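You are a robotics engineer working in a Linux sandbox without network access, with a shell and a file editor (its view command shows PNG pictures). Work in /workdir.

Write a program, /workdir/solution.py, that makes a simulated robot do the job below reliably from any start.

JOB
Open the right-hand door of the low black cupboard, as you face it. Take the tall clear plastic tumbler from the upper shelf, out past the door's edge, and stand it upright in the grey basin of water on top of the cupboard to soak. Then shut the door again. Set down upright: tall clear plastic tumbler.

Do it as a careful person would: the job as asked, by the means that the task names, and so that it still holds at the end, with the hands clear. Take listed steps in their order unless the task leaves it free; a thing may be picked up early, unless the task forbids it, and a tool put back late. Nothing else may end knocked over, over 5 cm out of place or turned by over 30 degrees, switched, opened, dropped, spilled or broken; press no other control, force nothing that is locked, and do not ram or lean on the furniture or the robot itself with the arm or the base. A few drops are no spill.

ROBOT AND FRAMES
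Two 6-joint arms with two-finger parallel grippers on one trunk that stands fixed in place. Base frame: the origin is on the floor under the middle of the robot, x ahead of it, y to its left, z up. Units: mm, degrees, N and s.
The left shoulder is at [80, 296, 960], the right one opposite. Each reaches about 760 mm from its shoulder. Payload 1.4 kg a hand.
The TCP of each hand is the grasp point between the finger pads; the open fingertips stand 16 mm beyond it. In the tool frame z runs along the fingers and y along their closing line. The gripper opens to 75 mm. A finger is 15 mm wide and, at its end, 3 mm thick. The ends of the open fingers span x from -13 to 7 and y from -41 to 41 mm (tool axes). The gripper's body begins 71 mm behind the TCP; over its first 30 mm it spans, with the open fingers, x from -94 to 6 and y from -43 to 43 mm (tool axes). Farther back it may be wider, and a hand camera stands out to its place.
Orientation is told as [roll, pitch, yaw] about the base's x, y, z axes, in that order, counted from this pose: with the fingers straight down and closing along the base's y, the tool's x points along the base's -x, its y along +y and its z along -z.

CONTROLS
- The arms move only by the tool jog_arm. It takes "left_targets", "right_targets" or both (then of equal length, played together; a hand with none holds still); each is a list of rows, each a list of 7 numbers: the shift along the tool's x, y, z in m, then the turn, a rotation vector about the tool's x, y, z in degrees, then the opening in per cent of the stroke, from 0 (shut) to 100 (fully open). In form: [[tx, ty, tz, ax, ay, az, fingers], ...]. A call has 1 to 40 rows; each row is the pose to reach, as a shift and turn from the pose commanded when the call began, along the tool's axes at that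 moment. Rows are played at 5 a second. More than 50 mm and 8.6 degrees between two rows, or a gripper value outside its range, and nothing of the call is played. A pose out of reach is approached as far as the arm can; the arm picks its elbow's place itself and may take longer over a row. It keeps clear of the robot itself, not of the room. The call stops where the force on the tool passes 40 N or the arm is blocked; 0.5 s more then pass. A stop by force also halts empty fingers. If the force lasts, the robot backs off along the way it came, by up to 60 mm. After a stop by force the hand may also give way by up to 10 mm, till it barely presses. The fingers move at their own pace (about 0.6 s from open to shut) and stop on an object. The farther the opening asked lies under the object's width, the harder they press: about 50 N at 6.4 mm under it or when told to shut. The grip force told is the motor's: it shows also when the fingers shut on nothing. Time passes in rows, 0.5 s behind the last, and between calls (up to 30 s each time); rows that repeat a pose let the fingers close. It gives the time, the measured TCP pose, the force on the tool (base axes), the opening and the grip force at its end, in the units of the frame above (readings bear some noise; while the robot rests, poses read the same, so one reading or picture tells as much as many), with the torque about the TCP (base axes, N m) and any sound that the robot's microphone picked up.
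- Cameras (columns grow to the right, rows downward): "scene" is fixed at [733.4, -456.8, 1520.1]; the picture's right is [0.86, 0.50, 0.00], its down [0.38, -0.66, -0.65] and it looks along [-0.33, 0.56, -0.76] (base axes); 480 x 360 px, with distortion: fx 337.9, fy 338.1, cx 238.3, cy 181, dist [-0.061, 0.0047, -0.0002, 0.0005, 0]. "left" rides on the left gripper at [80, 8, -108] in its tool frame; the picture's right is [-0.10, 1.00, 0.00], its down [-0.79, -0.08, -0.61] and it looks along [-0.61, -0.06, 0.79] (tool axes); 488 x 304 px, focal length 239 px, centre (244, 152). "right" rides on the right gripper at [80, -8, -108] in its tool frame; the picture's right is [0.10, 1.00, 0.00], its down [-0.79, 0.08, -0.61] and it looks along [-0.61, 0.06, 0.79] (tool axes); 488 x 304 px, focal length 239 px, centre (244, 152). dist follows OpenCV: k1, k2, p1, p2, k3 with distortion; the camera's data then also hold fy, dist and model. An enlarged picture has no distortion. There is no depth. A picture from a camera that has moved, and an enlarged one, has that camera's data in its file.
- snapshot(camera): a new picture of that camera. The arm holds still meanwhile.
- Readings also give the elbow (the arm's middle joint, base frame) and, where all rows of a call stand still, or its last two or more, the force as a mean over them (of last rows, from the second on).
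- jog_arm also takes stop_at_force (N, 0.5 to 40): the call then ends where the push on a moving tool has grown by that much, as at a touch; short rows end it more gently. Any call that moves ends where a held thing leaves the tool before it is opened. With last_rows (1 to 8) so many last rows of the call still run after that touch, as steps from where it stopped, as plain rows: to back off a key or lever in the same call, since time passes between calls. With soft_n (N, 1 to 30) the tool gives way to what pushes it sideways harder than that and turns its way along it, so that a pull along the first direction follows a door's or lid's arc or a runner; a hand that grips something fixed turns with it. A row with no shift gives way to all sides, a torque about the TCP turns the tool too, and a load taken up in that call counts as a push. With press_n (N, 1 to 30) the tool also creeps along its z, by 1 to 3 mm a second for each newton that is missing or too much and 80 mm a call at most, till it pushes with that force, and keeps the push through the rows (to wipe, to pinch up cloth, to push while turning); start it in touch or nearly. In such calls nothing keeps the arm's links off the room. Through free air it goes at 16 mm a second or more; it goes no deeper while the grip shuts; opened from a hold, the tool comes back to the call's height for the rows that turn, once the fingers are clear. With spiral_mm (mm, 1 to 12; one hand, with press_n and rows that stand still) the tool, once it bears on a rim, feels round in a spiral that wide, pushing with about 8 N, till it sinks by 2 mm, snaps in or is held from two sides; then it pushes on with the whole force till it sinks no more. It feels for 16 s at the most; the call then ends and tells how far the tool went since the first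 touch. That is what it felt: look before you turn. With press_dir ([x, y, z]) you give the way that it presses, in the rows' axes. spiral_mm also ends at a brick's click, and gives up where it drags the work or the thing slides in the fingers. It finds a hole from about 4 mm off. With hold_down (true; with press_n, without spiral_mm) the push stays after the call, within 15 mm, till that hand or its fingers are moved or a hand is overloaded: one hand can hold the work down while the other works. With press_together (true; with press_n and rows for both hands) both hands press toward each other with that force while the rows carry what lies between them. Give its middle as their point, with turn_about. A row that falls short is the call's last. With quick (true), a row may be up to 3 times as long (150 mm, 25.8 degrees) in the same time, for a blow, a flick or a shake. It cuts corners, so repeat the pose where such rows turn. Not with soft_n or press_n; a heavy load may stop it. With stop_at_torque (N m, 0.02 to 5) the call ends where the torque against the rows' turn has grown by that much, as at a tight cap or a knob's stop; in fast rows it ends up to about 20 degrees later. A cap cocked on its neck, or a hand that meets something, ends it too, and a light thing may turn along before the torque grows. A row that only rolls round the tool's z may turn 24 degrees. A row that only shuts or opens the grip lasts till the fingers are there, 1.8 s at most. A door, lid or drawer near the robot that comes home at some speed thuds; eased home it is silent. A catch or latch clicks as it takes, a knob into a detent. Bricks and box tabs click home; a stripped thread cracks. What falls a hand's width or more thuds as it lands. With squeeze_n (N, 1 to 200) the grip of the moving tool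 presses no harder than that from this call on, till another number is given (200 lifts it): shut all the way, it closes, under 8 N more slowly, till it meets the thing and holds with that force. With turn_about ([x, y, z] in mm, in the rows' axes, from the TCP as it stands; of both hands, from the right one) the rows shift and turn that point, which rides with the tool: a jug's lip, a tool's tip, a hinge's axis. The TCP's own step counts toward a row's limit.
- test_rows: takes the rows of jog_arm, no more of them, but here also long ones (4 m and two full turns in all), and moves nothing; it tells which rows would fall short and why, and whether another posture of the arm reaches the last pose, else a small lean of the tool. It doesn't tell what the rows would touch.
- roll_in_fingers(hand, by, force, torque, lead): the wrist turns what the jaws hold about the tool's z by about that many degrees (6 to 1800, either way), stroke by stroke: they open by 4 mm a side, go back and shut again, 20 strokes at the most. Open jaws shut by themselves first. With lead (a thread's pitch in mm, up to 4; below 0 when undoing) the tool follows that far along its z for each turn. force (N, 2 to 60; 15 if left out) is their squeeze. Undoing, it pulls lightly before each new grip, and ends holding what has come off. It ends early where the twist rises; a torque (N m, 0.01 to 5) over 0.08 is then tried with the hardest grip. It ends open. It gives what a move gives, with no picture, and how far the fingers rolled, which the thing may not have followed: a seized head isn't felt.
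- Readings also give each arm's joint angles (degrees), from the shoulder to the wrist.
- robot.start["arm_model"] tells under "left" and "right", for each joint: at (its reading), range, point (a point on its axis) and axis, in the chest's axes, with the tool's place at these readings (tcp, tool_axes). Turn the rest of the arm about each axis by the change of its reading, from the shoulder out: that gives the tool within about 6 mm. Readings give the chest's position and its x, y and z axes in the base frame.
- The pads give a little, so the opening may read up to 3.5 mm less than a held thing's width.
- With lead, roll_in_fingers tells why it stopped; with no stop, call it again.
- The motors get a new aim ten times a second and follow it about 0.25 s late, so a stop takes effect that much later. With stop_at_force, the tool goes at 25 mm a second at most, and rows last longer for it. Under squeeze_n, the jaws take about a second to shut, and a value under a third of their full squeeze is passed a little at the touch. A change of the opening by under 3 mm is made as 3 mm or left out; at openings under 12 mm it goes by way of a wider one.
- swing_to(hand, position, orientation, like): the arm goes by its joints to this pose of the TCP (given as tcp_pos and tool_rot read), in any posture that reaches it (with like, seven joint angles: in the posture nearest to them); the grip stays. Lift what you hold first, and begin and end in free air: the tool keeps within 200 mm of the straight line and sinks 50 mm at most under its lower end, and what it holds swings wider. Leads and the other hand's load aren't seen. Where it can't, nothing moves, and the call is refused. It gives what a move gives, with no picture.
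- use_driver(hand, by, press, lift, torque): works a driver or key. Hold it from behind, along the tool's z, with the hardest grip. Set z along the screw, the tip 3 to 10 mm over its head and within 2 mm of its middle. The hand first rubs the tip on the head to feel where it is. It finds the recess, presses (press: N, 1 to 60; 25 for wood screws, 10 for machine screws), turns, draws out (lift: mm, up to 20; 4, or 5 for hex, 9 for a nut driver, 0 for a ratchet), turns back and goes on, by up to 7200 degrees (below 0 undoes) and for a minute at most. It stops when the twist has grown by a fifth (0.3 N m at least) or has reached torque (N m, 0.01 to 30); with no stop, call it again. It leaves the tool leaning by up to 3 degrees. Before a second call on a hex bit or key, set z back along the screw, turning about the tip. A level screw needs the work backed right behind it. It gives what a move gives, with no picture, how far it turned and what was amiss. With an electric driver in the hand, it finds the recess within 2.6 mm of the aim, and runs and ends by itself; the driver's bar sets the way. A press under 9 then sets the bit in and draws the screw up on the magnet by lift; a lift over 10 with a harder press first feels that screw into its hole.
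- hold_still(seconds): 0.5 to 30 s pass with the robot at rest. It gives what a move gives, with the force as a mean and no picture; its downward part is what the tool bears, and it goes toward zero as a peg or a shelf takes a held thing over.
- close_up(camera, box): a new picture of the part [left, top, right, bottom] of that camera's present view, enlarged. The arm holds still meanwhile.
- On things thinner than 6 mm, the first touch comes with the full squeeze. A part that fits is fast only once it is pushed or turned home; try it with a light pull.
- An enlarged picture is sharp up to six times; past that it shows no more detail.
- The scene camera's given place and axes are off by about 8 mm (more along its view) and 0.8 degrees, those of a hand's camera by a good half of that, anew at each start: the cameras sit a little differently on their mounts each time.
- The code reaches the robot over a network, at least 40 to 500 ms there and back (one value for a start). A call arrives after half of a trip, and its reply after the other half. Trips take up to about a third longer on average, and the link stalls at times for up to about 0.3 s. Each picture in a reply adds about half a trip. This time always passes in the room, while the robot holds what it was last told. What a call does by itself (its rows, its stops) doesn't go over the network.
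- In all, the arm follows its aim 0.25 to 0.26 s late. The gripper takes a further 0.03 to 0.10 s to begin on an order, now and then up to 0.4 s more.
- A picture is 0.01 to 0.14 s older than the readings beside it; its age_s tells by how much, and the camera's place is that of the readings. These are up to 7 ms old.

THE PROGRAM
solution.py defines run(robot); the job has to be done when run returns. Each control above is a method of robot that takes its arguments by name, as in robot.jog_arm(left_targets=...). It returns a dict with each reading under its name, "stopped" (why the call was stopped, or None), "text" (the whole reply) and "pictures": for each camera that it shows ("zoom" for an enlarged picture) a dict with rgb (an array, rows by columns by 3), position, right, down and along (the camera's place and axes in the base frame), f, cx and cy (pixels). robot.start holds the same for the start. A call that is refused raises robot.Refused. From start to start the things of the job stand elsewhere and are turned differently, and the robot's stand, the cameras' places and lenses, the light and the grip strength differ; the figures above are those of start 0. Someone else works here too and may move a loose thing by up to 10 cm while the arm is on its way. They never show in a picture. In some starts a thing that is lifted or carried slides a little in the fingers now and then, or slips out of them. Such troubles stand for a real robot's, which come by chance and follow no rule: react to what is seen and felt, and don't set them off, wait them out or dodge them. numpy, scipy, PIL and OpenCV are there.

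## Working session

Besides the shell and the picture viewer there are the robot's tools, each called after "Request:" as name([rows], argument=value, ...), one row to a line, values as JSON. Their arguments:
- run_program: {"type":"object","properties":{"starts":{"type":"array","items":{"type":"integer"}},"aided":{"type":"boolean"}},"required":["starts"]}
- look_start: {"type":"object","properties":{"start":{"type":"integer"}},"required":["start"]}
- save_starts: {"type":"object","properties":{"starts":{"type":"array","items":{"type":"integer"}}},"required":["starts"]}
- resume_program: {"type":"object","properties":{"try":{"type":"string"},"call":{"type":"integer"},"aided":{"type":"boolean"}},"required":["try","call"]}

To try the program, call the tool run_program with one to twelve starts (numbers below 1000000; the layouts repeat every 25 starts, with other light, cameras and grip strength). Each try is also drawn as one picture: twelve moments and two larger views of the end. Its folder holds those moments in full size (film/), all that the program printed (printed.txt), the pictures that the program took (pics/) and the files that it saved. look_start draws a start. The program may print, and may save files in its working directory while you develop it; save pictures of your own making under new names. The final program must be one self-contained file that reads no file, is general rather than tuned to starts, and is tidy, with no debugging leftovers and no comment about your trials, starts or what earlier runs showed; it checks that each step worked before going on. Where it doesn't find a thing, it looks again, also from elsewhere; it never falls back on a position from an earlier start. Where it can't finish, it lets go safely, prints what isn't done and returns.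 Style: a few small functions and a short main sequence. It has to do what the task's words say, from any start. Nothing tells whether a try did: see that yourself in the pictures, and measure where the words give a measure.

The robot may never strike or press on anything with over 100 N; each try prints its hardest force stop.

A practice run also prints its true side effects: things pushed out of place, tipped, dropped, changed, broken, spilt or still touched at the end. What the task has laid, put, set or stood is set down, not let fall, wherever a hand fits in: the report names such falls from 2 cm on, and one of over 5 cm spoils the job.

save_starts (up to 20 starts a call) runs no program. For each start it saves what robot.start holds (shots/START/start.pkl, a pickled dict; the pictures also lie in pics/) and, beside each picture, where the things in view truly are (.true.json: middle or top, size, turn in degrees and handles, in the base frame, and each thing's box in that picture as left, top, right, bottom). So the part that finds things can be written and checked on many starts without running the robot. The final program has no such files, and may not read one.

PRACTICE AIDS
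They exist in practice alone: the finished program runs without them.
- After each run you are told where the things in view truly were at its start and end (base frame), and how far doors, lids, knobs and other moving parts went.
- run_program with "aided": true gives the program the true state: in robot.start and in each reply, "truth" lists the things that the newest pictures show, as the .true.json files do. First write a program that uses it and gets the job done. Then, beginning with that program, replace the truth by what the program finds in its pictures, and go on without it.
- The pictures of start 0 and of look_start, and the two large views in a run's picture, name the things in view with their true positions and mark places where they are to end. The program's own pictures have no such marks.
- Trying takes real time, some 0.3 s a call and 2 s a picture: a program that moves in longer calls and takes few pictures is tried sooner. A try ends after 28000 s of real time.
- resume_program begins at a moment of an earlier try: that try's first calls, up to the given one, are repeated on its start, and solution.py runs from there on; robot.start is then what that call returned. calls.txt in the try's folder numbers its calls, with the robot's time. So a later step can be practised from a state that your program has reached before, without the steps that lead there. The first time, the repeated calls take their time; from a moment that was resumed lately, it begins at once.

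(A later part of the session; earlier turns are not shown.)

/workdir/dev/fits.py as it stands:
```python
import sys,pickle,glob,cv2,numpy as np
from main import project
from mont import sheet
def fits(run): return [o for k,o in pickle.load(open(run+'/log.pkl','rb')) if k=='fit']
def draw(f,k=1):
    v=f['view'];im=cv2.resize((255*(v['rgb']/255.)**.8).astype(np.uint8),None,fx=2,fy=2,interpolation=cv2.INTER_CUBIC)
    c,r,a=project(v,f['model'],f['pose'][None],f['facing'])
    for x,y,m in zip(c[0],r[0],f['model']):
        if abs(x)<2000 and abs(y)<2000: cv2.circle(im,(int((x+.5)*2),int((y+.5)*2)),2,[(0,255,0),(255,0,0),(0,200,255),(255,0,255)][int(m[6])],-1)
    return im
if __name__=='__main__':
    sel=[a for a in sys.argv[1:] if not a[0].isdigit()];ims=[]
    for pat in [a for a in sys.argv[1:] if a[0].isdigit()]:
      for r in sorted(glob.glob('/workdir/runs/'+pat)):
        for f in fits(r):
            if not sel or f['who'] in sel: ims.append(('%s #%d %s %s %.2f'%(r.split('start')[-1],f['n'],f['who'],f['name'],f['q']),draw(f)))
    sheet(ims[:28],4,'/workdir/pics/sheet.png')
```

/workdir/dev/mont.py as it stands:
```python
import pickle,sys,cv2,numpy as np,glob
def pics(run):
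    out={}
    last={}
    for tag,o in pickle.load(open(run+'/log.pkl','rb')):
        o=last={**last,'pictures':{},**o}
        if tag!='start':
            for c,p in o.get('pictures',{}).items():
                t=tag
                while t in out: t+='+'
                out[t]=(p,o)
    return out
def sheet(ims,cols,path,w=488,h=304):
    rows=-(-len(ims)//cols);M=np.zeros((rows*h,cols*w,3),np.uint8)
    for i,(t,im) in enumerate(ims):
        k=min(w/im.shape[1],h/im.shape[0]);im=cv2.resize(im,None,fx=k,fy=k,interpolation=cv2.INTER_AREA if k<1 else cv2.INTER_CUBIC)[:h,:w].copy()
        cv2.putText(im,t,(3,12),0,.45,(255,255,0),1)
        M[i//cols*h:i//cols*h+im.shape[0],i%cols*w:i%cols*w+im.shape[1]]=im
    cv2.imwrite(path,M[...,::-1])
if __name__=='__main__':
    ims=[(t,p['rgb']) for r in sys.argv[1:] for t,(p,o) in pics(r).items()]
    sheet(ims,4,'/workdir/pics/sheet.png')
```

Request:
run_program(starts=[312,313,314,315,316,317,318,319,320,321,322,323])

```text
start 312: the program ran to its end; ended at 147 s after 89 calls; force stops 0; side effects: none; picture: runs/037_start312/film.png
truly, at the start (base frame, mm): right black cupboard door middle [534.0, 153.0, 441.0], turned to 0.0 degrees (shut 0.0, open 108.0); water basin top [705.0, 230.0, 804.0], turned -27.0 degrees; carton front flap middle [432.0, 431.0, 998.0], turned to -0.0 degrees (shut 0.0, open 200.0); carton right flap middle [502.0, 398.0, 994.0], turned to -0.0 degrees (shut 0.0, open 200.0); spares carton middle [467.0, 453.0, 896.0], turned -57.0 degrees; carton back flap middle [501.0, 475.0, 998.0], turned to -0.0 degrees (shut 0.0, open 200.0); water basin middle [705.0, 230.0, 829.0], turned -27.0 degrees
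truly, at the end (base frame, mm): right black cupboard door middle [534.0, 153.0, 441.0], turned to 0.0 degrees (shut 0.0, open 108.0); tall tumbler middle [699.0, 223.0, 874.0], turned -51.0 degrees; water basin top [705.0, 230.0, 804.0], turned -27.0 degrees; carton front flap middle [432.0, 431.0, 998.0], turned to -0.0 degrees (shut 0.0, open 200.0); carton right flap middle [502.0, 398.0, 994.0], turned to -0.0 degrees (shut 0.0, open 200.0); carton back flap middle [501.0, 475.0, 998.0], turned to -0.0 degrees (shut 0.0, open 200.0); spares carton middle [467.0, 453.0, 896.0], turned -57.0 degrees; left black cupboard door middle [252.0, 435.0, 441.0], turned to 0.0 degrees (shut 0.0, open 108.0); water basin middle [705.0, 230.0, 829.0], turned -27.0 degrees
truly, parts that move: right black cupboard door turns from 0 (shut) to 108 (open) degrees: 0 at the start, 0 to 90.8 on the way, 0 at the end; carton front flap turns from 0 (shut) to 200 (open) degrees: -0 at the start, -0 to -0 on the way, -0 at the end; carton right flap turns from 0 (shut) to 200 (open) degrees: -0 at the start, -0 to -0 on the way, -0 at the end; carton back flap turns from 0 (shut) to 200 (open) degrees: -0 at the start, -0 to -0 on the way, -0 at the end; left black cupboard door turns from 0 (shut) to 108 (open) degrees: 0 at the start, 0 to 0 on the way, 0 at the end

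start 313: the program ran to its end; ended at 126 s after 88 calls; force stops 0; side effects: none; picture: runs/037_start313/film.png
truly, at the start (base frame, mm): right black cupboard door middle [569.0, 118.0, 441.0], turned to 0.0 degrees (shut 0.0, open 108.0); water basin top [696.0, 272.0, 804.0], turned 62.0 degrees; carton front flap middle [468.0, 395.0, 998.0], turned to -0.0 degrees (shut 0.0, open 200.0); carton right flap middle [537.0, 363.0, 994.0], turned to -0.0 degrees (shut 0.0, open 200.0); spares carton middle [502.0, 417.0, 896.0], turned -57.0 degrees; carton back flap middle [536.0, 439.0, 998.0], turned to -0.0 degrees (shut 0.0, open 200.0)
truly, at the end (base frame, mm): right black cupboard door middle [569.0, 118.0, 441.0], turned to 0.0 degrees (shut 0.0, open 108.0); tall tumbler middle [699.0, 269.0, 874.0], turned -45.0 degrees; water basin top [696.0, 272.0, 804.0], turned 62.0 degrees; carton front flap middle [468.0, 395.0, 998.0], turned to -0.0 degrees (shut 0.0, open 200.0); carton right flap middle [537.0, 363.0, 994.0], turned to -0.0 degrees (shut 0.0, open 200.0); carton back flap middle [536.0, 439.0, 998.0], turned to -0.0 degrees (shut 0.0, open 200.0); spares carton middle [502.0, 417.0, 896.0], turned -57.0 degrees; left black cupboard door middle [287.0, 400.0, 441.0], turned to 0.0 degrees (shut 0.0, open 108.0); water basin middle [696.0, 272.0, 829.0], turned 62.0 degrees
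truly, parts that move: right black cupboard door turns from 0 (shut) to 108 (open) degrees: 0 at the start, 0 to 89.9 on the way, 0 at the end; carton front flap turns from 0 (shut) to 200 (open) degrees: -0 at the start, -0 to -0 on the way, -0 at the end; carton right flap turns from 0 (shut) to 200 (open) degrees: -0 at the start, -0 to -0 on the way, -0 at the end; carton back flap turns from 0 (shut) to 200 (open) degrees: -0 at the start, -0 to -0 on the way, -0 at the end; left black cupboard door turns from 0 (shut) to 108 (open) degrees: 0 at the start, 0 to 0 on the way, 0 at the end

start 314: the program ran to its end; ended at 225 s after 134 calls; force stops 0; side effects: none; picture: runs/037_start314/film.png
truly, at the start (base frame, mm): right black cupboard door middle [534.0, 224.0, 441.0], turned to 0.0 degrees (shut 0.0, open 108.0); water basin top [727.0, 346.0, 804.0], turned -31.0 degrees; carton front flap middle [433.0, 501.0, 998.0], turned to -0.0 degrees (shut 0.0, open 200.0); carton right flap middle [502.0, 469.0, 994.0], turned to -0.0 degrees (shut 0.0, open 200.0); spares carton middle [467.0, 523.0, 896.0], turned -57.0 degrees; carton back flap middle [501.0, 545.0, 998.0], turned to -0.0 degrees (shut 0.0, open 200.0)
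truly, at the end (base frame, mm): right black cupboard door middle [534.0, 224.0, 441.0], turned to 0.0 degrees (shut 0.0, open 108.0); tall tumbler middle [494.0, 355.0, 519.0], turned -56.0 degrees; water basin top [727.0, 346.0, 804.0], turned -32.0 degrees; carton front flap middle [433.0, 501.0, 998.0], turned to -0.0 degrees (shut 0.0, open 200.0); carton right flap middle [502.0, 469.0, 994.0], turned to -0.0 degrees (shut 0.0, open 200.0); carton back flap middle [501.0, 545.0, 998.0], turned to -0.0 degrees (shut 0.0, open 200.0); left black cupboard door middle [252.0, 506.0, 441.0], turned to -0.0 degrees (shut 0.0, open 108.0); spares carton middle [467.0, 523.0, 896.0], turned -57.0 degrees; water basin middle [727.0, 346.0, 829.0], turned -32.0 degrees
truly, parts that move: right black cupboard door turns from 0 (shut) to 108 (open) degrees: 0 at the start, 0 to 88.3 on the way, 0 at the end; carton front flap turns from 0 (shut) to 200 (open) degrees: -0 at the start, -0 to -0 on the way, -0 at the end; carton right flap turns from 0 (shut) to 200 (open) degrees: -0 at the start, -0 to -0 on the way, -0 at the end; carton back flap turns from 0 (shut) to 200 (open) degrees: -0 at the start, -0 to -0 on the way, -0 at the end; left black cupboard door turns from 0 (shut) to 108 (open) degrees: 0 at the start, 0 to 0 on the way, -0 at the end
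Not done: standing the tumbler in the basin (the tumbler could not be set into the basin)

start 315: the program ran to its end; ended at 146 s after 85 calls; force stops 0; side effects: none; picture: runs/037_start315/film.png
truly, at the start (base frame, mm): right black cupboard door middle [534.0, 153.0, 441.0], turned to 0.0 degrees (shut 0.0, open 108.0); water basin top [737.0, 229.0, 804.0], turned -89.0 degrees; carton front flap middle [433.0, 430.0, 998.0], turned to -0.0 degrees (shut 0.0, open 200.0); carton right flap middle [502.0, 398.0, 994.0], turned to -0.0 degrees (shut 0.0, open 200.0); spares carton middle [467.0, 453.0, 896.0], turned -57.0 degrees; carton back flap middle [501.0, 475.0, 998.0], turned to -0.0 degrees (shut 0.0, open 200.0)
truly, at the end (base frame, mm): right black cupboard door middle [534.0, 153.0, 441.0], turned to 0.0 degrees (shut 0.0, open 108.0); tall tumbler middle [736.0, 212.0, 874.0], turned -142.0 degrees; water basin top [737.0, 229.0, 804.0], turned -89.0 degrees; carton front flap middle [433.0, 430.0, 998.0], turned to -0.0 degrees (shut 0.0, open 200.0); carton right flap middle [502.0, 398.0, 994.0], turned to -0.0 degrees (shut 0.0, open 200.0); carton back flap middle [501.0, 475.0, 998.0], turned to -0.0 degrees (shut 0.0, open 200.0); spares carton middle [467.0, 453.0, 896.0], turned -57.0 degrees; left black cupboard door middle [252.0, 435.0, 441.0], turned to 0.0 degrees (shut 0.0, open 108.0); water basin middle [737.0, 229.0, 829.0], turned -89.0 degrees
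truly, parts that move: right black cupboard door turns from 0 (shut) to 108 (open) degrees: 0 at the start, 0 to 88.1 on the way, 0 at the end; carton front flap turns from 0 (shut) to 200 (open) degrees: -0 at the start, -0 to -0 on the way, -0 at the end; carton right flap turns from 0 (shut) to 200 (open) degrees: -0 at the start, -0 to -0 on the way, -0 at the end; carton back flap turns from 0 (shut) to 200 (open) degrees: -0 at the start, -0 to -0 on the way, -0 at the end; left black cupboard door turns from 0 (shut) to 108 (open) degrees: 0 at the start, 0 to 0 on the way, 0 at the end

start 316: the program ran to its end; ended at 134 s after 87 calls; force stops 0; side effects: none; picture: runs/037_start316/film.png
truly, at the start (base frame, mm): right black cupboard door middle [499.0, 259.0, 441.0], turned to 0.0 degrees (shut 0.0, open 108.0); water basin top [610.0, 298.0, 804.0], turned -4.0 degrees; carton front flap middle [397.0, 537.0, 998.0], turned to -0.0 degrees (shut 0.0, open 200.0); carton right flap middle [467.0, 504.0, 994.0], turned to -0.0 degrees (shut 0.0, open 200.0); spares carton middle [431.0, 559.0, 896.0], turned -57.0 degrees; water basin middle [610.0, 298.0, 829.0], turned -4.0 degrees; carton back flap middle [465.0, 581.0, 998.0], turned to -0.0 degrees (shut 0.0, open 200.0)
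truly, at the end (base frame, mm): right black cupboard door middle [499.0, 259.0, 441.0], turned to 0.0 degrees (shut 0.0, open 108.0); tall tumbler middle [608.0, 299.0, 874.0], turned -41.0 degrees; water basin top [610.0, 298.0, 804.0], turned -4.0 degrees; carton right flap middle [467.0, 504.0, 994.0], turned to -0.0 degrees (shut 0.0, open 200.0); carton front flap middle [397.0, 537.0, 998.0], turned to -0.0 degrees (shut 0.0, open 200.0); water basin middle [610.0, 298.0, 829.0], turned -4.0 degrees; carton back flap middle [465.0, 581.0, 998.0], turned to -0.0 degrees (shut 0.0, open 200.0); spares carton middle [431.0, 559.0, 896.0], turned -57.0 degrees; left black cupboard door middle [217.0, 541.0, 441.0], turned to 0.0 degrees (shut 0.0, open 108.0)
truly, parts that move: right black cupboard door turns from 0 (shut) to 108 (open) degrees: 0 at the start, 0 to 89.9 on the way, 0 at the end; carton front flap turns from 0 (shut) to 200 (open) degrees: -0 at the start, -0 to -0 on the way, -0 at the end; carton right flap turns from 0 (shut) to 200 (open) degrees: -0 at the start, -0 to -0 on the way, -0 at the end; carton back flap turns from 0 (shut) to 200 (open) degrees: -0 at the start, -0 to -0 on the way, -0 at the end; left black cupboard door turns from 0 (shut) to 108 (open) degrees: 0 at the start, 0 to 0 on the way, 0 at the end

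start 317: the program ran to its end; ended at 128 s after 85 calls; force stops 0; side effects: none; picture: runs/037_start317/film.png
truly, at the start (base frame, mm): right black cupboard door middle [569.0, 189.0, 441.0], turned to 0.0 degrees (shut 0.0, open 108.0); water basin top [776.0, 337.0, 804.0], turned 91.0 degrees; carton front flap middle [468.0, 466.0, 998.0], turned to -0.0 degrees (shut 0.0, open 200.0); carton right flap middle [537.0, 434.0, 994.0], turned to -0.0 degrees (shut 0.0, open 200.0); spares carton middle [502.0, 488.0, 896.0], turned -57.0 degrees; carton back flap middle [536.0, 510.0, 998.0], turned to -0.0 degrees (shut 0.0, open 200.0)
truly, at the end (base frame, mm): right black cupboard door middle [569.0, 189.0, 441.0], turned to 0.0 degrees (shut 0.0, open 108.0); tall tumbler middle [757.0, 334.0, 874.0], turned -58.0 degrees; water basin top [776.0, 337.0, 804.0], turned 91.0 degrees; carton front flap middle [468.0, 466.0, 998.0], turned to -0.0 degrees (shut 0.0, open 200.0); carton right flap middle [537.0, 434.0, 994.0], turned to -0.0 degrees (shut 0.0, open 200.0); carton back flap middle [536.0, 510.0, 998.0], turned to -0.0 degrees (shut 0.0, open 200.0); spares carton middle [502.0, 488.0, 896.0], turned -57.0 degrees; left black cupboard door middle [287.0, 470.0, 441.0], turned to 0.0 degrees (shut 0.0, open 108.0)
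truly, parts that move: right black cupboard door turns from 0 (shut) to 108 (open) degrees: 0 at the start, 0 to 89.8 on the way, 0 at the end; carton front flap turns from 0 (shut) to 200 (open) degrees: -0 at the start, -0 to -0 on the way, -0 at the end; carton right flap turns from 0 (shut) to 200 (open) degrees: -0 at the start, -0 to -0 on the way, -0 at the end; carton back flap turns from 0 (shut) to 200 (open) degrees: -0 at the start, -0 to -0 on the way, -0 at the end; left black cupboard door turns from 0 (shut) to 108 (open) degrees: 0 at the start, 0 to 0 on the way, 0 at the end

start 318: the program ran to its end; ended at 133 s after 86 calls; force stops 0; side effects: none; picture: runs/037_start318/film.png
truly, at the start (base frame, mm): right black cupboard door middle [534.0, 224.0, 441.0], turned to 0.0 degrees (shut 0.0, open 108.0); water basin top [614.0, 298.0, 804.0], turned -157.0 degrees; carton front flap middle [433.0, 501.0, 998.0], turned to -0.0 degrees (shut 0.0, open 200.0); carton right flap middle [502.0, 469.0, 994.0], turned to -0.0 degrees (shut 0.0, open 200.0); water basin middle [614.0, 298.0, 829.0], turned -157.0 degrees; spares carton middle [467.0, 523.0, 896.0], turned -57.0 degrees; carton back flap middle [501.0, 545.0, 998.0], turned to -0.0 degrees (shut 0.0, open 200.0)
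truly, at the end (base frame, mm): right black cupboard door middle [534.0, 224.0, 441.0], turned to 0.0 degrees (shut 0.0, open 108.0); tall tumbler middle [618.0, 295.0, 874.0], turned -45.0 degrees; water basin top [614.0, 298.0, 804.0], turned -157.0 degrees; carton front flap middle [433.0, 501.0, 998.0], turned to -0.0 degrees (shut 0.0, open 200.0); carton right flap middle [502.0, 469.0, 994.0], turned to -0.0 degrees (shut 0.0, open 200.0); water basin middle [614.0, 298.0, 829.0], turned -157.0 degrees; carton back flap middle [501.0, 545.0, 998.0], turned to -0.0 degrees (shut 0.0, open 200.0); spares carton middle [467.0, 523.0, 896.0], turned -57.0 degrees; left black cupboard door middle [252.0, 506.0, 441.0], turned to 0.0 degrees (shut 0.0, open 108.0)
truly, parts that move: right black cupboard door turns from 0 (shut) to 108 (open) degrees: 0 at the start, 0 to 90.3 on the way, 0 at the end; carton front flap turns from 0 (shut) to 200 (open) degrees: -0 at the start, -0 to -0 on the way, -0 at the end; carton right flap turns from 0 (shut) to 200 (open) degrees: -0 at the start, -0 to -0 on the way, -0 at the end; carton back flap turns from 0 (shut) to 200 (open) degrees: -0 at the start, -0 to -0 on the way, -0 at the end; left black cupboard door turns from 0 (shut) to 108 (open) degrees: 0 at the start, 0 to 0 on the way, 0 at the end

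start 319: the program ran to its end; ended at 131 s after 88 calls; force stops 0; side effects: none; picture: runs/037_start319/film.png
truly, at the start (base frame, mm): right black cupboard door middle [499.0, 189.0, 441.0], turned to 0.0 degrees (shut 0.0, open 108.0); spares carton middle [431.0, 488.0, 896.0], turned -57.0 degrees; carton back flap middle [465.0, 510.0, 998.0], turned to -0.0 degrees (shut 0.0, open 200.0)
truly, at the end (base frame, mm): right black cupboard door middle [498.0, 189.0, 441.0], turned to 0.0 degrees (shut 0.0, open 108.0); tall tumbler middle [689.0, 355.0, 874.0], turned 94.0 degrees; water basin top [698.0, 352.0, 804.0], turned 12.0 degrees; carton front flap middle [397.0, 466.0, 998.0], turned to -0.0 degrees (shut 0.0, open 200.0); carton right flap middle [467.0, 434.0, 994.0], turned to -0.0 degrees (shut 0.0, open 200.0); carton back flap middle [465.0, 510.0, 998.0], turned to -0.0 degrees (shut 0.0, open 200.0); spares carton middle [431.0, 488.0, 896.0], turned -57.0 degrees; left black cupboard door middle [217.0, 470.0, 441.0], turned to 0.0 degrees (shut 0.0, open 108.0)
truly, parts that move: right black cupboard door turns from 0 (shut) to 108 (open) degrees: 0 at the start, 0 to 89.7 on the way, 0 at the end; carton back flap turns from 0 (shut) to 200 (open) degrees: -0 at the start, -0 to -0 on the way, -0 at the end; carton front flap turns from 0 (shut) to 200 (open) degrees: -0 at the start, -0 to -0 on the way, -0 at the end; carton right flap turns from 0 (shut) to 200 (open) degrees: -0 at the start, -0 to -0 on the way, -0 at the end; left black cupboard door turns from 0 (shut) to 108 (open) degrees: 0 at the start, 0 to 0 on the way, 0 at the end

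start 320: the program ran to its end; ended at 142 s after 85 calls; force stops 0; side effects: none; picture: runs/037_start320/film.png
truly, at the start (base frame, mm): right black cupboard door middle [640.0, 118.0, 441.0], turned to 0.0 degrees (shut 0.0, open 108.0); carton front flap middle [539.0, 395.0, 998.0], turned to -0.0 degrees (shut 0.0, open 200.0); carton right flap middle [608.0, 363.0, 994.0], turned to -0.0 degrees (shut 0.0, open 200.0); spares carton middle [573.0, 417.0, 896.0], turned -57.0 degrees; carton back flap middle [607.0, 439.0, 998.0], turned to -0.0 degrees (shut 0.0, open 200.0)
truly, at the end (base frame, mm): right black cupboard door middle [640.0, 118.0, 441.0], turned to 0.0 degrees (shut 0.0, open 108.0); tall tumbler middle [731.0, 244.0, 874.0], turned -48.0 degrees; water basin top [744.0, 249.0, 804.0], turned 137.0 degrees; carton front flap middle [539.0, 395.0, 998.0], turned to -0.0 degrees (shut 0.0, open 200.0); carton right flap middle [608.0, 363.0, 994.0], turned to -0.0 degrees (shut 0.0, open 200.0); carton back flap middle [607.0, 439.0, 998.0], turned to -0.0 degrees (shut 0.0, open 200.0); spares carton middle [573.0, 417.0, 896.0], turned -57.0 degrees; water basin middle [744.0, 249.0, 829.0], turned 137.0 degrees; left black cupboard door middle [358.0, 400.0, 441.0], turned to 0.0 degrees (shut 0.0, open 108.0)
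truly, parts that move: right black cupboard door turns from 0 (shut) to 108 (open) degrees: 0 at the start, 0 to 89.4 on the way, 0 at the end; carton front flap turns from 0 (shut) to 200 (open) degrees: -0 at the start, -0 to -0 on the way, -0 at the end; carton right flap turns from 0 (shut) to 200 (open) degrees: -0 at the start, -0 to -0 on the way, -0 at the end; carton back flap turns from 0 (shut) to 200 (open) degrees: -0 at the start, -0 to -0 on the way, -0 at the end; left black cupboard door turns from 0 (shut) to 108 (open) degrees: 0 at the start, 0 to 0 on the way, 0 at the end

start 321: the program ran to its end; ended at 118 s after 86 calls; force stops 0; side effects: none; picture: runs/037_start321/film.png
truly, at the start (base frame, mm): right black cupboard door middle [463.0, 224.0, 441.0], turned to 0.0 degrees (shut 0.0, open 108.0); water basin top [612.0, 307.0, 804.0], turned 141.0 degrees; carton front flap middle [362.0, 501.0, 998.0], turned to -0.0 degrees (shut 0.0, open 200.0); carton right flap middle [431.0, 469.0, 994.0], turned to -0.0 degrees (shut 0.0, open 200.0); carton back flap middle [430.0, 545.0, 998.0], turned to -0.0 degrees (shut 0.0, open 200.0); spares carton middle [396.0, 523.0, 896.0], turned -57.0 degrees; water basin middle [612.0, 307.0, 829.0], turned 141.0 degrees
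truly, at the end (base frame, mm): right black cupboard door middle [463.0, 224.0, 441.0], turned to 0.0 degrees (shut 0.0, open 108.0); tall tumbler middle [617.0, 308.0, 874.0], turned -37.0 degrees; water basin top [612.0, 307.0, 804.0], turned 140.0 degrees; carton right flap middle [431.0, 469.0, 994.0], turned to -0.0 degrees (shut 0.0, open 200.0); carton front flap middle [362.0, 501.0, 998.0], turned to -0.0 degrees (shut 0.0, open 200.0); carton back flap middle [430.0, 545.0, 998.0], turned to -0.0 degrees (shut 0.0, open 200.0); spares carton middle [396.0, 523.0, 896.0], turned -57.0 degrees; water basin middle [612.0, 307.0, 829.0], turned 140.0 degrees; left black cupboard door middle [181.0, 506.0, 441.0], turned to 0.0 degrees (shut 0.0, open 108.0)
truly, parts that move: right black cupboard door turns from 0 (shut) to 108 (open) degrees: 0 at the start, 0 to 88.5 on the way, 0 at the end; carton front flap turns from 0 (shut) to 200 (open) degrees: -0 at the start, -0 to -0 on the way, -0 at the end; carton right flap turns from 0 (shut) to 200 (open) degrees: -0 at the start, -0 to -0 on the way, -0 at the end; carton back flap turns from 0 (shut) to 200 (open) degrees: -0 at the start, -0 to -0 on the way, -0 at the end; left black cupboard door turns from 0 (shut) to 108 (open) degrees: 0 at the start, 0 to 0 on the way, 0 at the end

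start 322: the program ran to its end; ended at 136 s after 87 calls; force stops 0; side effects: none; picture: runs/037_start322/film.png
truly, at the start (base frame, mm): right black cupboard door middle [569.0, 118.0, 441.0], turned to 0.0 degrees (shut 0.0, open 108.0); water basin top [723.0, 164.0, 804.0], turned -68.0 degrees; carton front flap middle [468.0, 395.0, 998.0], turned to -0.0 degrees (shut 0.0, open 200.0); carton right flap middle [537.0, 363.0, 994.0], turned to -0.0 degrees (shut 0.0, open 200.0); spares carton middle [502.0, 417.0, 896.0], turned -57.0 degrees; carton back flap middle [536.0, 440.0, 998.0], turned to -0.0 degrees (shut 0.0, open 200.0)
truly, at the end (base frame, mm): right black cupboard door middle [569.0, 118.0, 441.0], turned to 0.0 degrees (shut 0.0, open 108.0); tall tumbler middle [713.0, 177.0, 874.0], turned 26.0 degrees; water basin top [723.0, 164.0, 804.0], turned -68.0 degrees; carton front flap middle [468.0, 395.0, 998.0], turned to -0.0 degrees (shut 0.0, open 200.0); carton right flap middle [537.0, 363.0, 994.0], turned to -0.0 degrees (shut 0.0, open 200.0); carton back flap middle [536.0, 440.0, 998.0], turned to -0.0 degrees (shut 0.0, open 200.0); spares carton middle [502.0, 417.0, 896.0], turned -57.0 degrees; left black cupboard door middle [287.0, 400.0, 441.0], turned to 0.0 degrees (shut 0.0, open 108.0); water basin middle [723.0, 164.0, 829.0], turned -68.0 degrees
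truly, parts that move: right black cupboard door turns from 0 (shut) to 108 (open) degrees: 0 at the start, 0 to 86.6 on the way, 0 at the end; carton front flap turns from 0 (shut) to 200 (open) degrees: -0 at the start, -0 to -0 on the way, -0 at the end; carton right flap turns from 0 (shut) to 200 (open) degrees: -0 at the start, -0 to -0 on the way, -0 at the end; carton back flap turns from 0 (shut) to 200 (open) degrees: -0 at the start, -0 to -0 on the way, -0 at the end; left black cupboard door turns from 0 (shut) to 108 (open) degrees: 0 at the start, 0 to 0 on the way, 0 at the end

start 323: the program ran to its end; ended at 134 s after 89 calls; force stops 0; side effects: none; picture: runs/037_start323/film.png
truly, at the start (base frame, mm): right black cupboard door middle [499.0, 188.0, 441.0], turned to 0.0 degrees (shut 0.0, open 108.0); water basin top [680.0, 370.0, 804.0], turned 11.0 degrees; carton front flap middle [397.0, 466.0, 998.0], turned to -0.0 degrees (shut 0.0, open 200.0); carton right flap middle [467.0, 433.0, 994.0], turned to -0.0 degrees (shut 0.0, open 200.0); spares carton middle [431.0, 488.0, 896.0], turned -57.0 degrees; carton back flap middle [465.0, 510.0, 998.0], turned to -0.0 degrees (shut 0.0, open 200.0); water basin middle [680.0, 370.0, 829.0], turned 11.0 degrees
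truly, at the end (base frame, mm): right black cupboard door middle [499.0, 188.0, 441.0], turned to 0.0 degrees (shut 0.0, open 108.0); tall tumbler middle [677.0, 371.0, 874.0], turned -48.0 degrees; water basin top [680.0, 370.0, 804.0], turned 11.0 degrees; carton front flap middle [397.0, 466.0, 998.0], turned to -0.0 degrees (shut 0.0, open 200.0); carton right flap middle [467.0, 433.0, 994.0], turned to -0.0 degrees (shut 0.0, open 200.0); carton back flap middle [465.0, 510.0, 998.0], turned to -0.0 degrees (shut 0.0, open 200.0); spares carton middle [431.0, 488.0, 896.0], turned -57.0 degrees; left black cupboard door middle [217.0, 470.0, 441.0], turned to 0.0 degrees (shut 0.0, open 108.0)
truly, parts that move: right black cupboard door turns from 0 (shut) to 108 (open) degrees: 0 at the start, 0 to 90.3 on the way, 0 at the end; carton front flap turns from 0 (shut) to 200 (open) degrees: -0 at the start, -0 to -0 on the way, -0 at the end; carton right flap turns from 0 (shut) to 200 (open) degrees: -0 at the start, -0 to -0 on the way, -0 at the end; carton back flap turns from 0 (shut) to 200 (open) degrees: -0 at the start, -0 to -0 on the way, -0 at the end; left black cupboard door turns from 0 (shut) to 108 (open) degrees: 0 at the start, 0 to 0 on the way, 0 at the end
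```

```bash
cd /workdir && grep -h "plan\|find_basin.*BASIN\|held_tumbler\|lower_until\|stand_in" runs/037_start314/notes.txt | sed 's/  */ /g' | cut -c1-150 | head -42; echo; for d in runs/037*; do echo $d $(grep -h "lasted" $d/notes.txt | tr -s ' ') $(grep -h "leant" $d/notes.txt | cut -c1-200); done
```

```text
 fit find_basin ['BASIN'] q 0.78 [726.8 354.1 794.9 45.2 1. -1.5] -guess [ 96. -57. -5.]
 plan [78.2 16. 5. -4. ] local [ 74. 360. 452.] hinge [660. 86. 0.] yaw 45.2
 43 stand_in_basin t78 l [404. 155. 989.] hd 46 pt 17 err [ -2. -1. -11.] 2 F [-1. 4. -4.] w 55.9 
 fit find_basin ['BASIN'] q 0.78 [723.8 358. 794.9 45.2 0.9 -1.3] -guess [ 93. -53. -5.]
 fit held_tumbler ['HELD_TUMBLER'] q 0.79 [467.3 184.8 831.2 0. -0.6 16.7] -guess [ -2. -0. -34.]
 47 stand_in_basin t86 l [ 610. 253. 1042.] hd 45 pt 17 err [-2. -2. -5.] 1 F [-10. 3. -4.] w 55.9 
 48 stand_in_basin t88 l [ 673. 320. 1036.] hd 46 pt 28 err [-46. -43. -5.] 6 F [-1. -0. -0.] w 55.9 ['left hand out of reach, approached as far as th
 fit held_tumbler ['HELD_TUMBLER'] q 0.75 [674.8 317.3 886.5 0. -0.4 16.6] -guess [ 4. -2. -34.]
 50 lower_until_it t90 l [ 667. 353. 1019.] hd 44 pt 32 err [ 6. -3. 7.] 3 F [ 5. -0. 1.] w 56.2 
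 51 lower_until_it t91 l [ 662. 354. 1008.] hd 45 pt 33 err [-1. -2. 1.] 1 F [-3. 0. -1.] w 55.9 
 52 lower_until_it t92 l [ 664. 354. 1007.] hd 45 pt 33 err [-1. -2. 5.] 1 F [-1. -1. 0.] w 55.9 
 53 lower_until_it t93 l [ 668. 354. 1000.] hd 45 pt 33 err [-1. -2. 3.] 1 F [-15. 1. -5.] w 55.9 
 54 lower_until_it t94 l [ 670. 354. 1000.] hd 45 pt 33 err [-1. -2. 8.] 2 F [-13. 1. -3.] w 55.9 
 55 lower_until_it t95 l [ 674. 354. 1001.] hd 44 pt 32 err [ 1. -3. 13.] 2 F [-11. 0. -0.] w 55.9 
 56 lower_until_it t96 l [676. 354. 999.] hd 44 pt 32 err [ 2. -3. 16.] 3 F [ 2. -1. 2.] w 55.9 
 57 stand_in_basin t98 l [ 676. 320. 1052.] hd 44 pt 27 err [ 1. -2. 10.] 3 F [-1. 0. 1.] w 55.9 
 58 stand_in_basin t100 l [ 613. 253. 1029.] hd 45 pt 16 err [ 1. -2. -18.] 1 F [ 7. -2. -1.] w 55.9 
 fit find_basin ['BASIN'] q 0.78 [722.2 356.4 796. 45.2 0.6 -1.5] -guess [ 91. -55. -4.]
 fit held_tumbler ['HELD_TUMBLER'] q 0.82 [474.2 181.7 826.8 0. -0.5 17. ] -guess [ -3. -0. -33.]
 62 stand_in_basin t108 l [ 607. 253. 1044.] hd 45 pt 16 err [-3. -1. -3.] 1 F [-8. 2. -2.] w 55.9 
 63 stand_in_basin t110 l [ 677. 324. 1036.] hd 45 pt 28 err [-43. -37. -4.] 7 F [-3. 1. -2.] w 55.9 ['left hand out of reach, approached as far as th
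 fit held_tumbler ['HELD_TUMBLER'] q 0.79 [676.8 321.5 900.4 0. -0.3 17. ] -guess [ 2. -2. -33.]
 65 lower_until_it t112 l [ 678. 325. 1042.] hd 45 pt 27 err [-36. -34. 17.] 7 F [-2. 1. 0.] w 55.9 ['left hand out of reach, approached as far as the
 66 lower_until_it t113 l [ 678. 326. 1033.] hd 45 pt 28 err [-36. -34. 13.] 6 F [ 2. -1. -0.] w 55.9 ['left hand out of reach, approached as far as t
 67 lower_until_it t114 l [ 654. 351. 1024.] hd 45 pt 34 err [-2. -3. 8.] 1 F [-10. 1. -6.] w 55.9 
 68 lower_until_it t116 l [ 656. 352. 1027.] hd 45 pt 34 err [-4. -3. 17.] 1 F [-16. 1. -5.] w 55.9 
 69 lower_until_it t117 l [ 658. 352. 1020.] hd 45 pt 34 err [-4. -3. 14.] 1 F [-4. 1. -2.] w 55.9 
 70 lower_until_it t118 l [ 661. 352. 1018.] hd 45 pt 34 err [-3. -4. 17.] 1 F [-3. 0. -0.] w 55.9 
 71 lower_until_it t118 l [ 665. 352. 1008.] hd 45 pt 34 err [-3. -4. 13.] 0 F [-1. -1. -0.] w 55.9 
 72 lower_until_it t120 l [ 667. 352. 1005.] hd 45 pt 34 err [-3. -4. 15.] 1 F [-11. 0. -3.] w 55.9 
 73 lower_until_it t120 l [670. 352. 998.] hd 45 pt 34 err [-2. -3. 13.] 0 F [-9. 0. -3.] w 55.9 
 74 lower_until_it t122 l [673. 352. 999.] hd 45 pt 34 err [-1. -4. 19.] 1 F [ 6. -2. 3.] w 55.9 
 75 lower_until_it t122 l [675. 352. 992.] hd 45 pt 34 err [-1. -4. 16.] 1 F [-2. 0. 0.] w 55.9 
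 76 lower_until_it t124 l [677. 352. 987.] hd 45 pt 34 err [-1. -5. 17.] 1 F [-12. 1. -3.] w 55.9 
 77 lower_until_it t125 l [680. 352. 982.] hd 45 pt 34 err [-0. -5. 17.] 1 F [-7. 0. -2.] w 55.9 
 78 lower_until_it t126 l [680. 352. 976.] hd 45 pt 34 err [-1. -5. 16.] 1 F [-4. 0. -1.] w 55.9 
 79 lower_until_it t127 l [683. 353. 970.] hd 45 pt 34 err [-1. -4. 15.] 1 F [-7. 0. -2.] w 55.9 
 80 lower_until_it t128 l [684. 353. 966.] hd 45 pt 34 err [-2. -4. 16.] 1 F [-12. 1. -3.] w 55.9 
 81 lower_until_it t129 l [686. 353. 960.] hd 45 pt 34 err [-2. -4. 15.] 1 F [-8. -0. -1.] w 55.9 
 82 lower_until_it t130 l [690. 353. 955.] hd 45 pt 34 err [-0. -4. 14.] 1 F [-11. 1. -2.] w 55.9 
 83 lower_until_it t131 l [692. 354. 954.] hd 45 pt 34 err [ 0. -4. 19.] 1 F [ 5. -1. 2.] w 55.9 
 84 lower_until_it t132 l [694. 354. 949.] hd 45 pt 34 err [ 0. -5. 18.] 1 F [ 8. -1. 2.] w 55.9 

runs/037_start312 lasted 0.98 True
runs/037_start313 lasted 1.07 True
runs/037_start314 lasted 0.03 False
runs/037_start315 lasted 0.88 True
runs/037_start316 lasted 1.23 True
runs/037_start317 lasted 1.06 True
runs/037_start318 lasted 0.97 True
runs/037_start319 lasted 1.02 True
runs/037_start320 lasted 0.89 True
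runs/037_start321 lasted 0.99 True
runs/037_start322 lasted 1.03 True
runs/037_start323 lasted 1.01 True
```

```bash
cd /workdir && grep -h "find_basin.*BASIN\|held_tumbler\|lower_until\|stand_in\|set_down\|lasted" runs/037_start314/notes.txt | sed 's/  */ /g;s/lower_until_it/low/;s/ F \[[^]]*\]//' | cut -c1-110 | tail -n +42; cd dev; python - <<'E'
from fits import *
F=[f for f in fits('/workdir/runs/037_start314') if f['who']=='held_tumbler']
import glob
ims=[('#%d'%f['n'],draw(f)) for f in (F[1],F[-1])]
fs=sorted(glob.glob('/workdir/runs/037_start314/pics/*left.png'));print([f[-12:-9] for f in fs])
ims.insert(1,('lowered',cv2.resize(cv2.imread([f for f in fs if int(f[-12:-9])>85][0])[...,::-1],None,fx=2,fy=2)))
sheet(ims,3,'/workdir/pics/sheet.png')
E
```

```text
 85 low t133 l [697. 354. 947.] hd 44 pt 33 err [ 3. -4. 22.] 2 w 55.9 
 86 low t134 l [700. 354. 942.] hd 44 pt 33 err [ 4. -4. 22.] 2 w 55.9 
 87 low t135 l [702. 354. 942.] hd 44 pt 33 err [ 4. -4. 27.] 2 w 55.9 
 88 low t136 l [704. 354. 943.] hd 44 pt 33 err [ 5. -4. 33.] 3 w 55.9 
 89 low t137 l [704. 354. 941.] hd 44 pt 33 err [ 4. -4. 20.] 2 w 55.9 
 lasted 0.03 False
 92 set_down t140 l [ 681. 328. 1042.] hd 43 pt 28 err [1. 3. 4.] 3 w 55.9 ['left hand out of reach, approache
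 fit held_tumbler ['HELD_TUMBLER'] q 0.81 [682.2 325.7 893.5 0. 0.3 19.6] -guess [ 6. -2. -27.]
 94 low t143 l [ 681. 329. 1038.] hd 44 pt 28 err [-25. -33. 25.] 9 w 55.9 ['left hand out of reach, approache
 95 low t144 l [ 652. 350. 1008.] hd 47 pt 37 err [ 2. -7. 0.] 2 w 55.9 
 96 low t146 l [ 653. 349. 1003.] hd 47 pt 37 err [ 0. -7. 0.] 2 w 55.9 
 97 low t146 l [ 654. 349. 1005.] hd 47 pt 37 err [-0. -7. 7.] 1 w 55.9 
 98 low t148 l [ 658. 350. 1001.] hd 47 pt 37 err [-1. -7. 8.] 1 w 55.9 
 99 low t148 l [660. 350. 998.] hd 47 pt 37 err [-0. -7. 10.] 1 w 55.9 
100 low t150 l [663. 351. 996.] hd 47 pt 36 err [ 0. -6. 13.] 1 w 55.9 
101 low t150 l [664. 351. 995.] hd 47 pt 36 err [-0. -6. 17.] 1 w 55.9 
102 low t152 l [668. 352. 994.] hd 46 pt 36 err [ 2. -6. 22.] 1 w 55.9 
103 stand_in_basin t153 l [ 674. 345. 1006.] hd 46 pt 33 err [ -6. 19. -32.] 6 w 55.9 ['left hand out of reach
104 stand_in_basin t154 l [ 612. 244. 1048.] hd 45 pt 17 err [ 2. -10. 1.] 3 w 55.9 
 fit find_basin ['BASIN'] q 0.79 [721.1 355.2 795.8 45.2 0.3 -1.3] -guess [ 90. -56. -4.]
 fit held_tumbler ['HELD_TUMBLER'] q 0.82 [474.9 175.8 851.1 0. 0.1 19.6] -guess [ -0. -1. -27.]
108 stand_in_basin t163 l [ 605. 242. 1049.] hd 45 pt 17 err [-2. -9. 8.] 2 w 55.9 
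109 stand_in_basin t165 l [ 664. 307. 1025.] hd 47 pt 29 err [-51. -59. 3.] 8 w 55.9 ['left hand out of reach,
 fit held_tumbler ['HELD_TUMBLER'] q 0.80 [667.7 304.5 888. 0. 0.3 19.7] -guess [ 6. -2. -27.]
111 low t167 l [ 651. 349. 1021.] hd 45 pt 36 err [-1. -9. 15.] 1 w 55.9 
112 low t168 l [ 652. 349. 1019.] hd 45 pt 36 err [ -2. -10. 18.] 2 w 55.9 
113 low t169 l [ 654. 349. 1020.] hd 44 pt 36 err [ -2. -10. 23.] 2 w 55.9 
114 low t170 l [ 657. 348. 1017.] hd 44 pt 36 err [ -3. -11. 25.] 2 w 55.9 
115 stand_in_basin t172 l [ 664. 307. 1040.] hd 46 pt 29 err [-3. -9. 23.] 3 w 55.9 
116 stand_in_basin t174 l [ 607. 239. 1047.] hd 44 pt 16 err [ -0. -12. 7.] 1 w 55.9 
['000', '030', '034', '035', '038', '040', '043', '045', '047', '057', '058', '062', '075', '076', '081', '110', '111', '114', '129', '130', '134']
```

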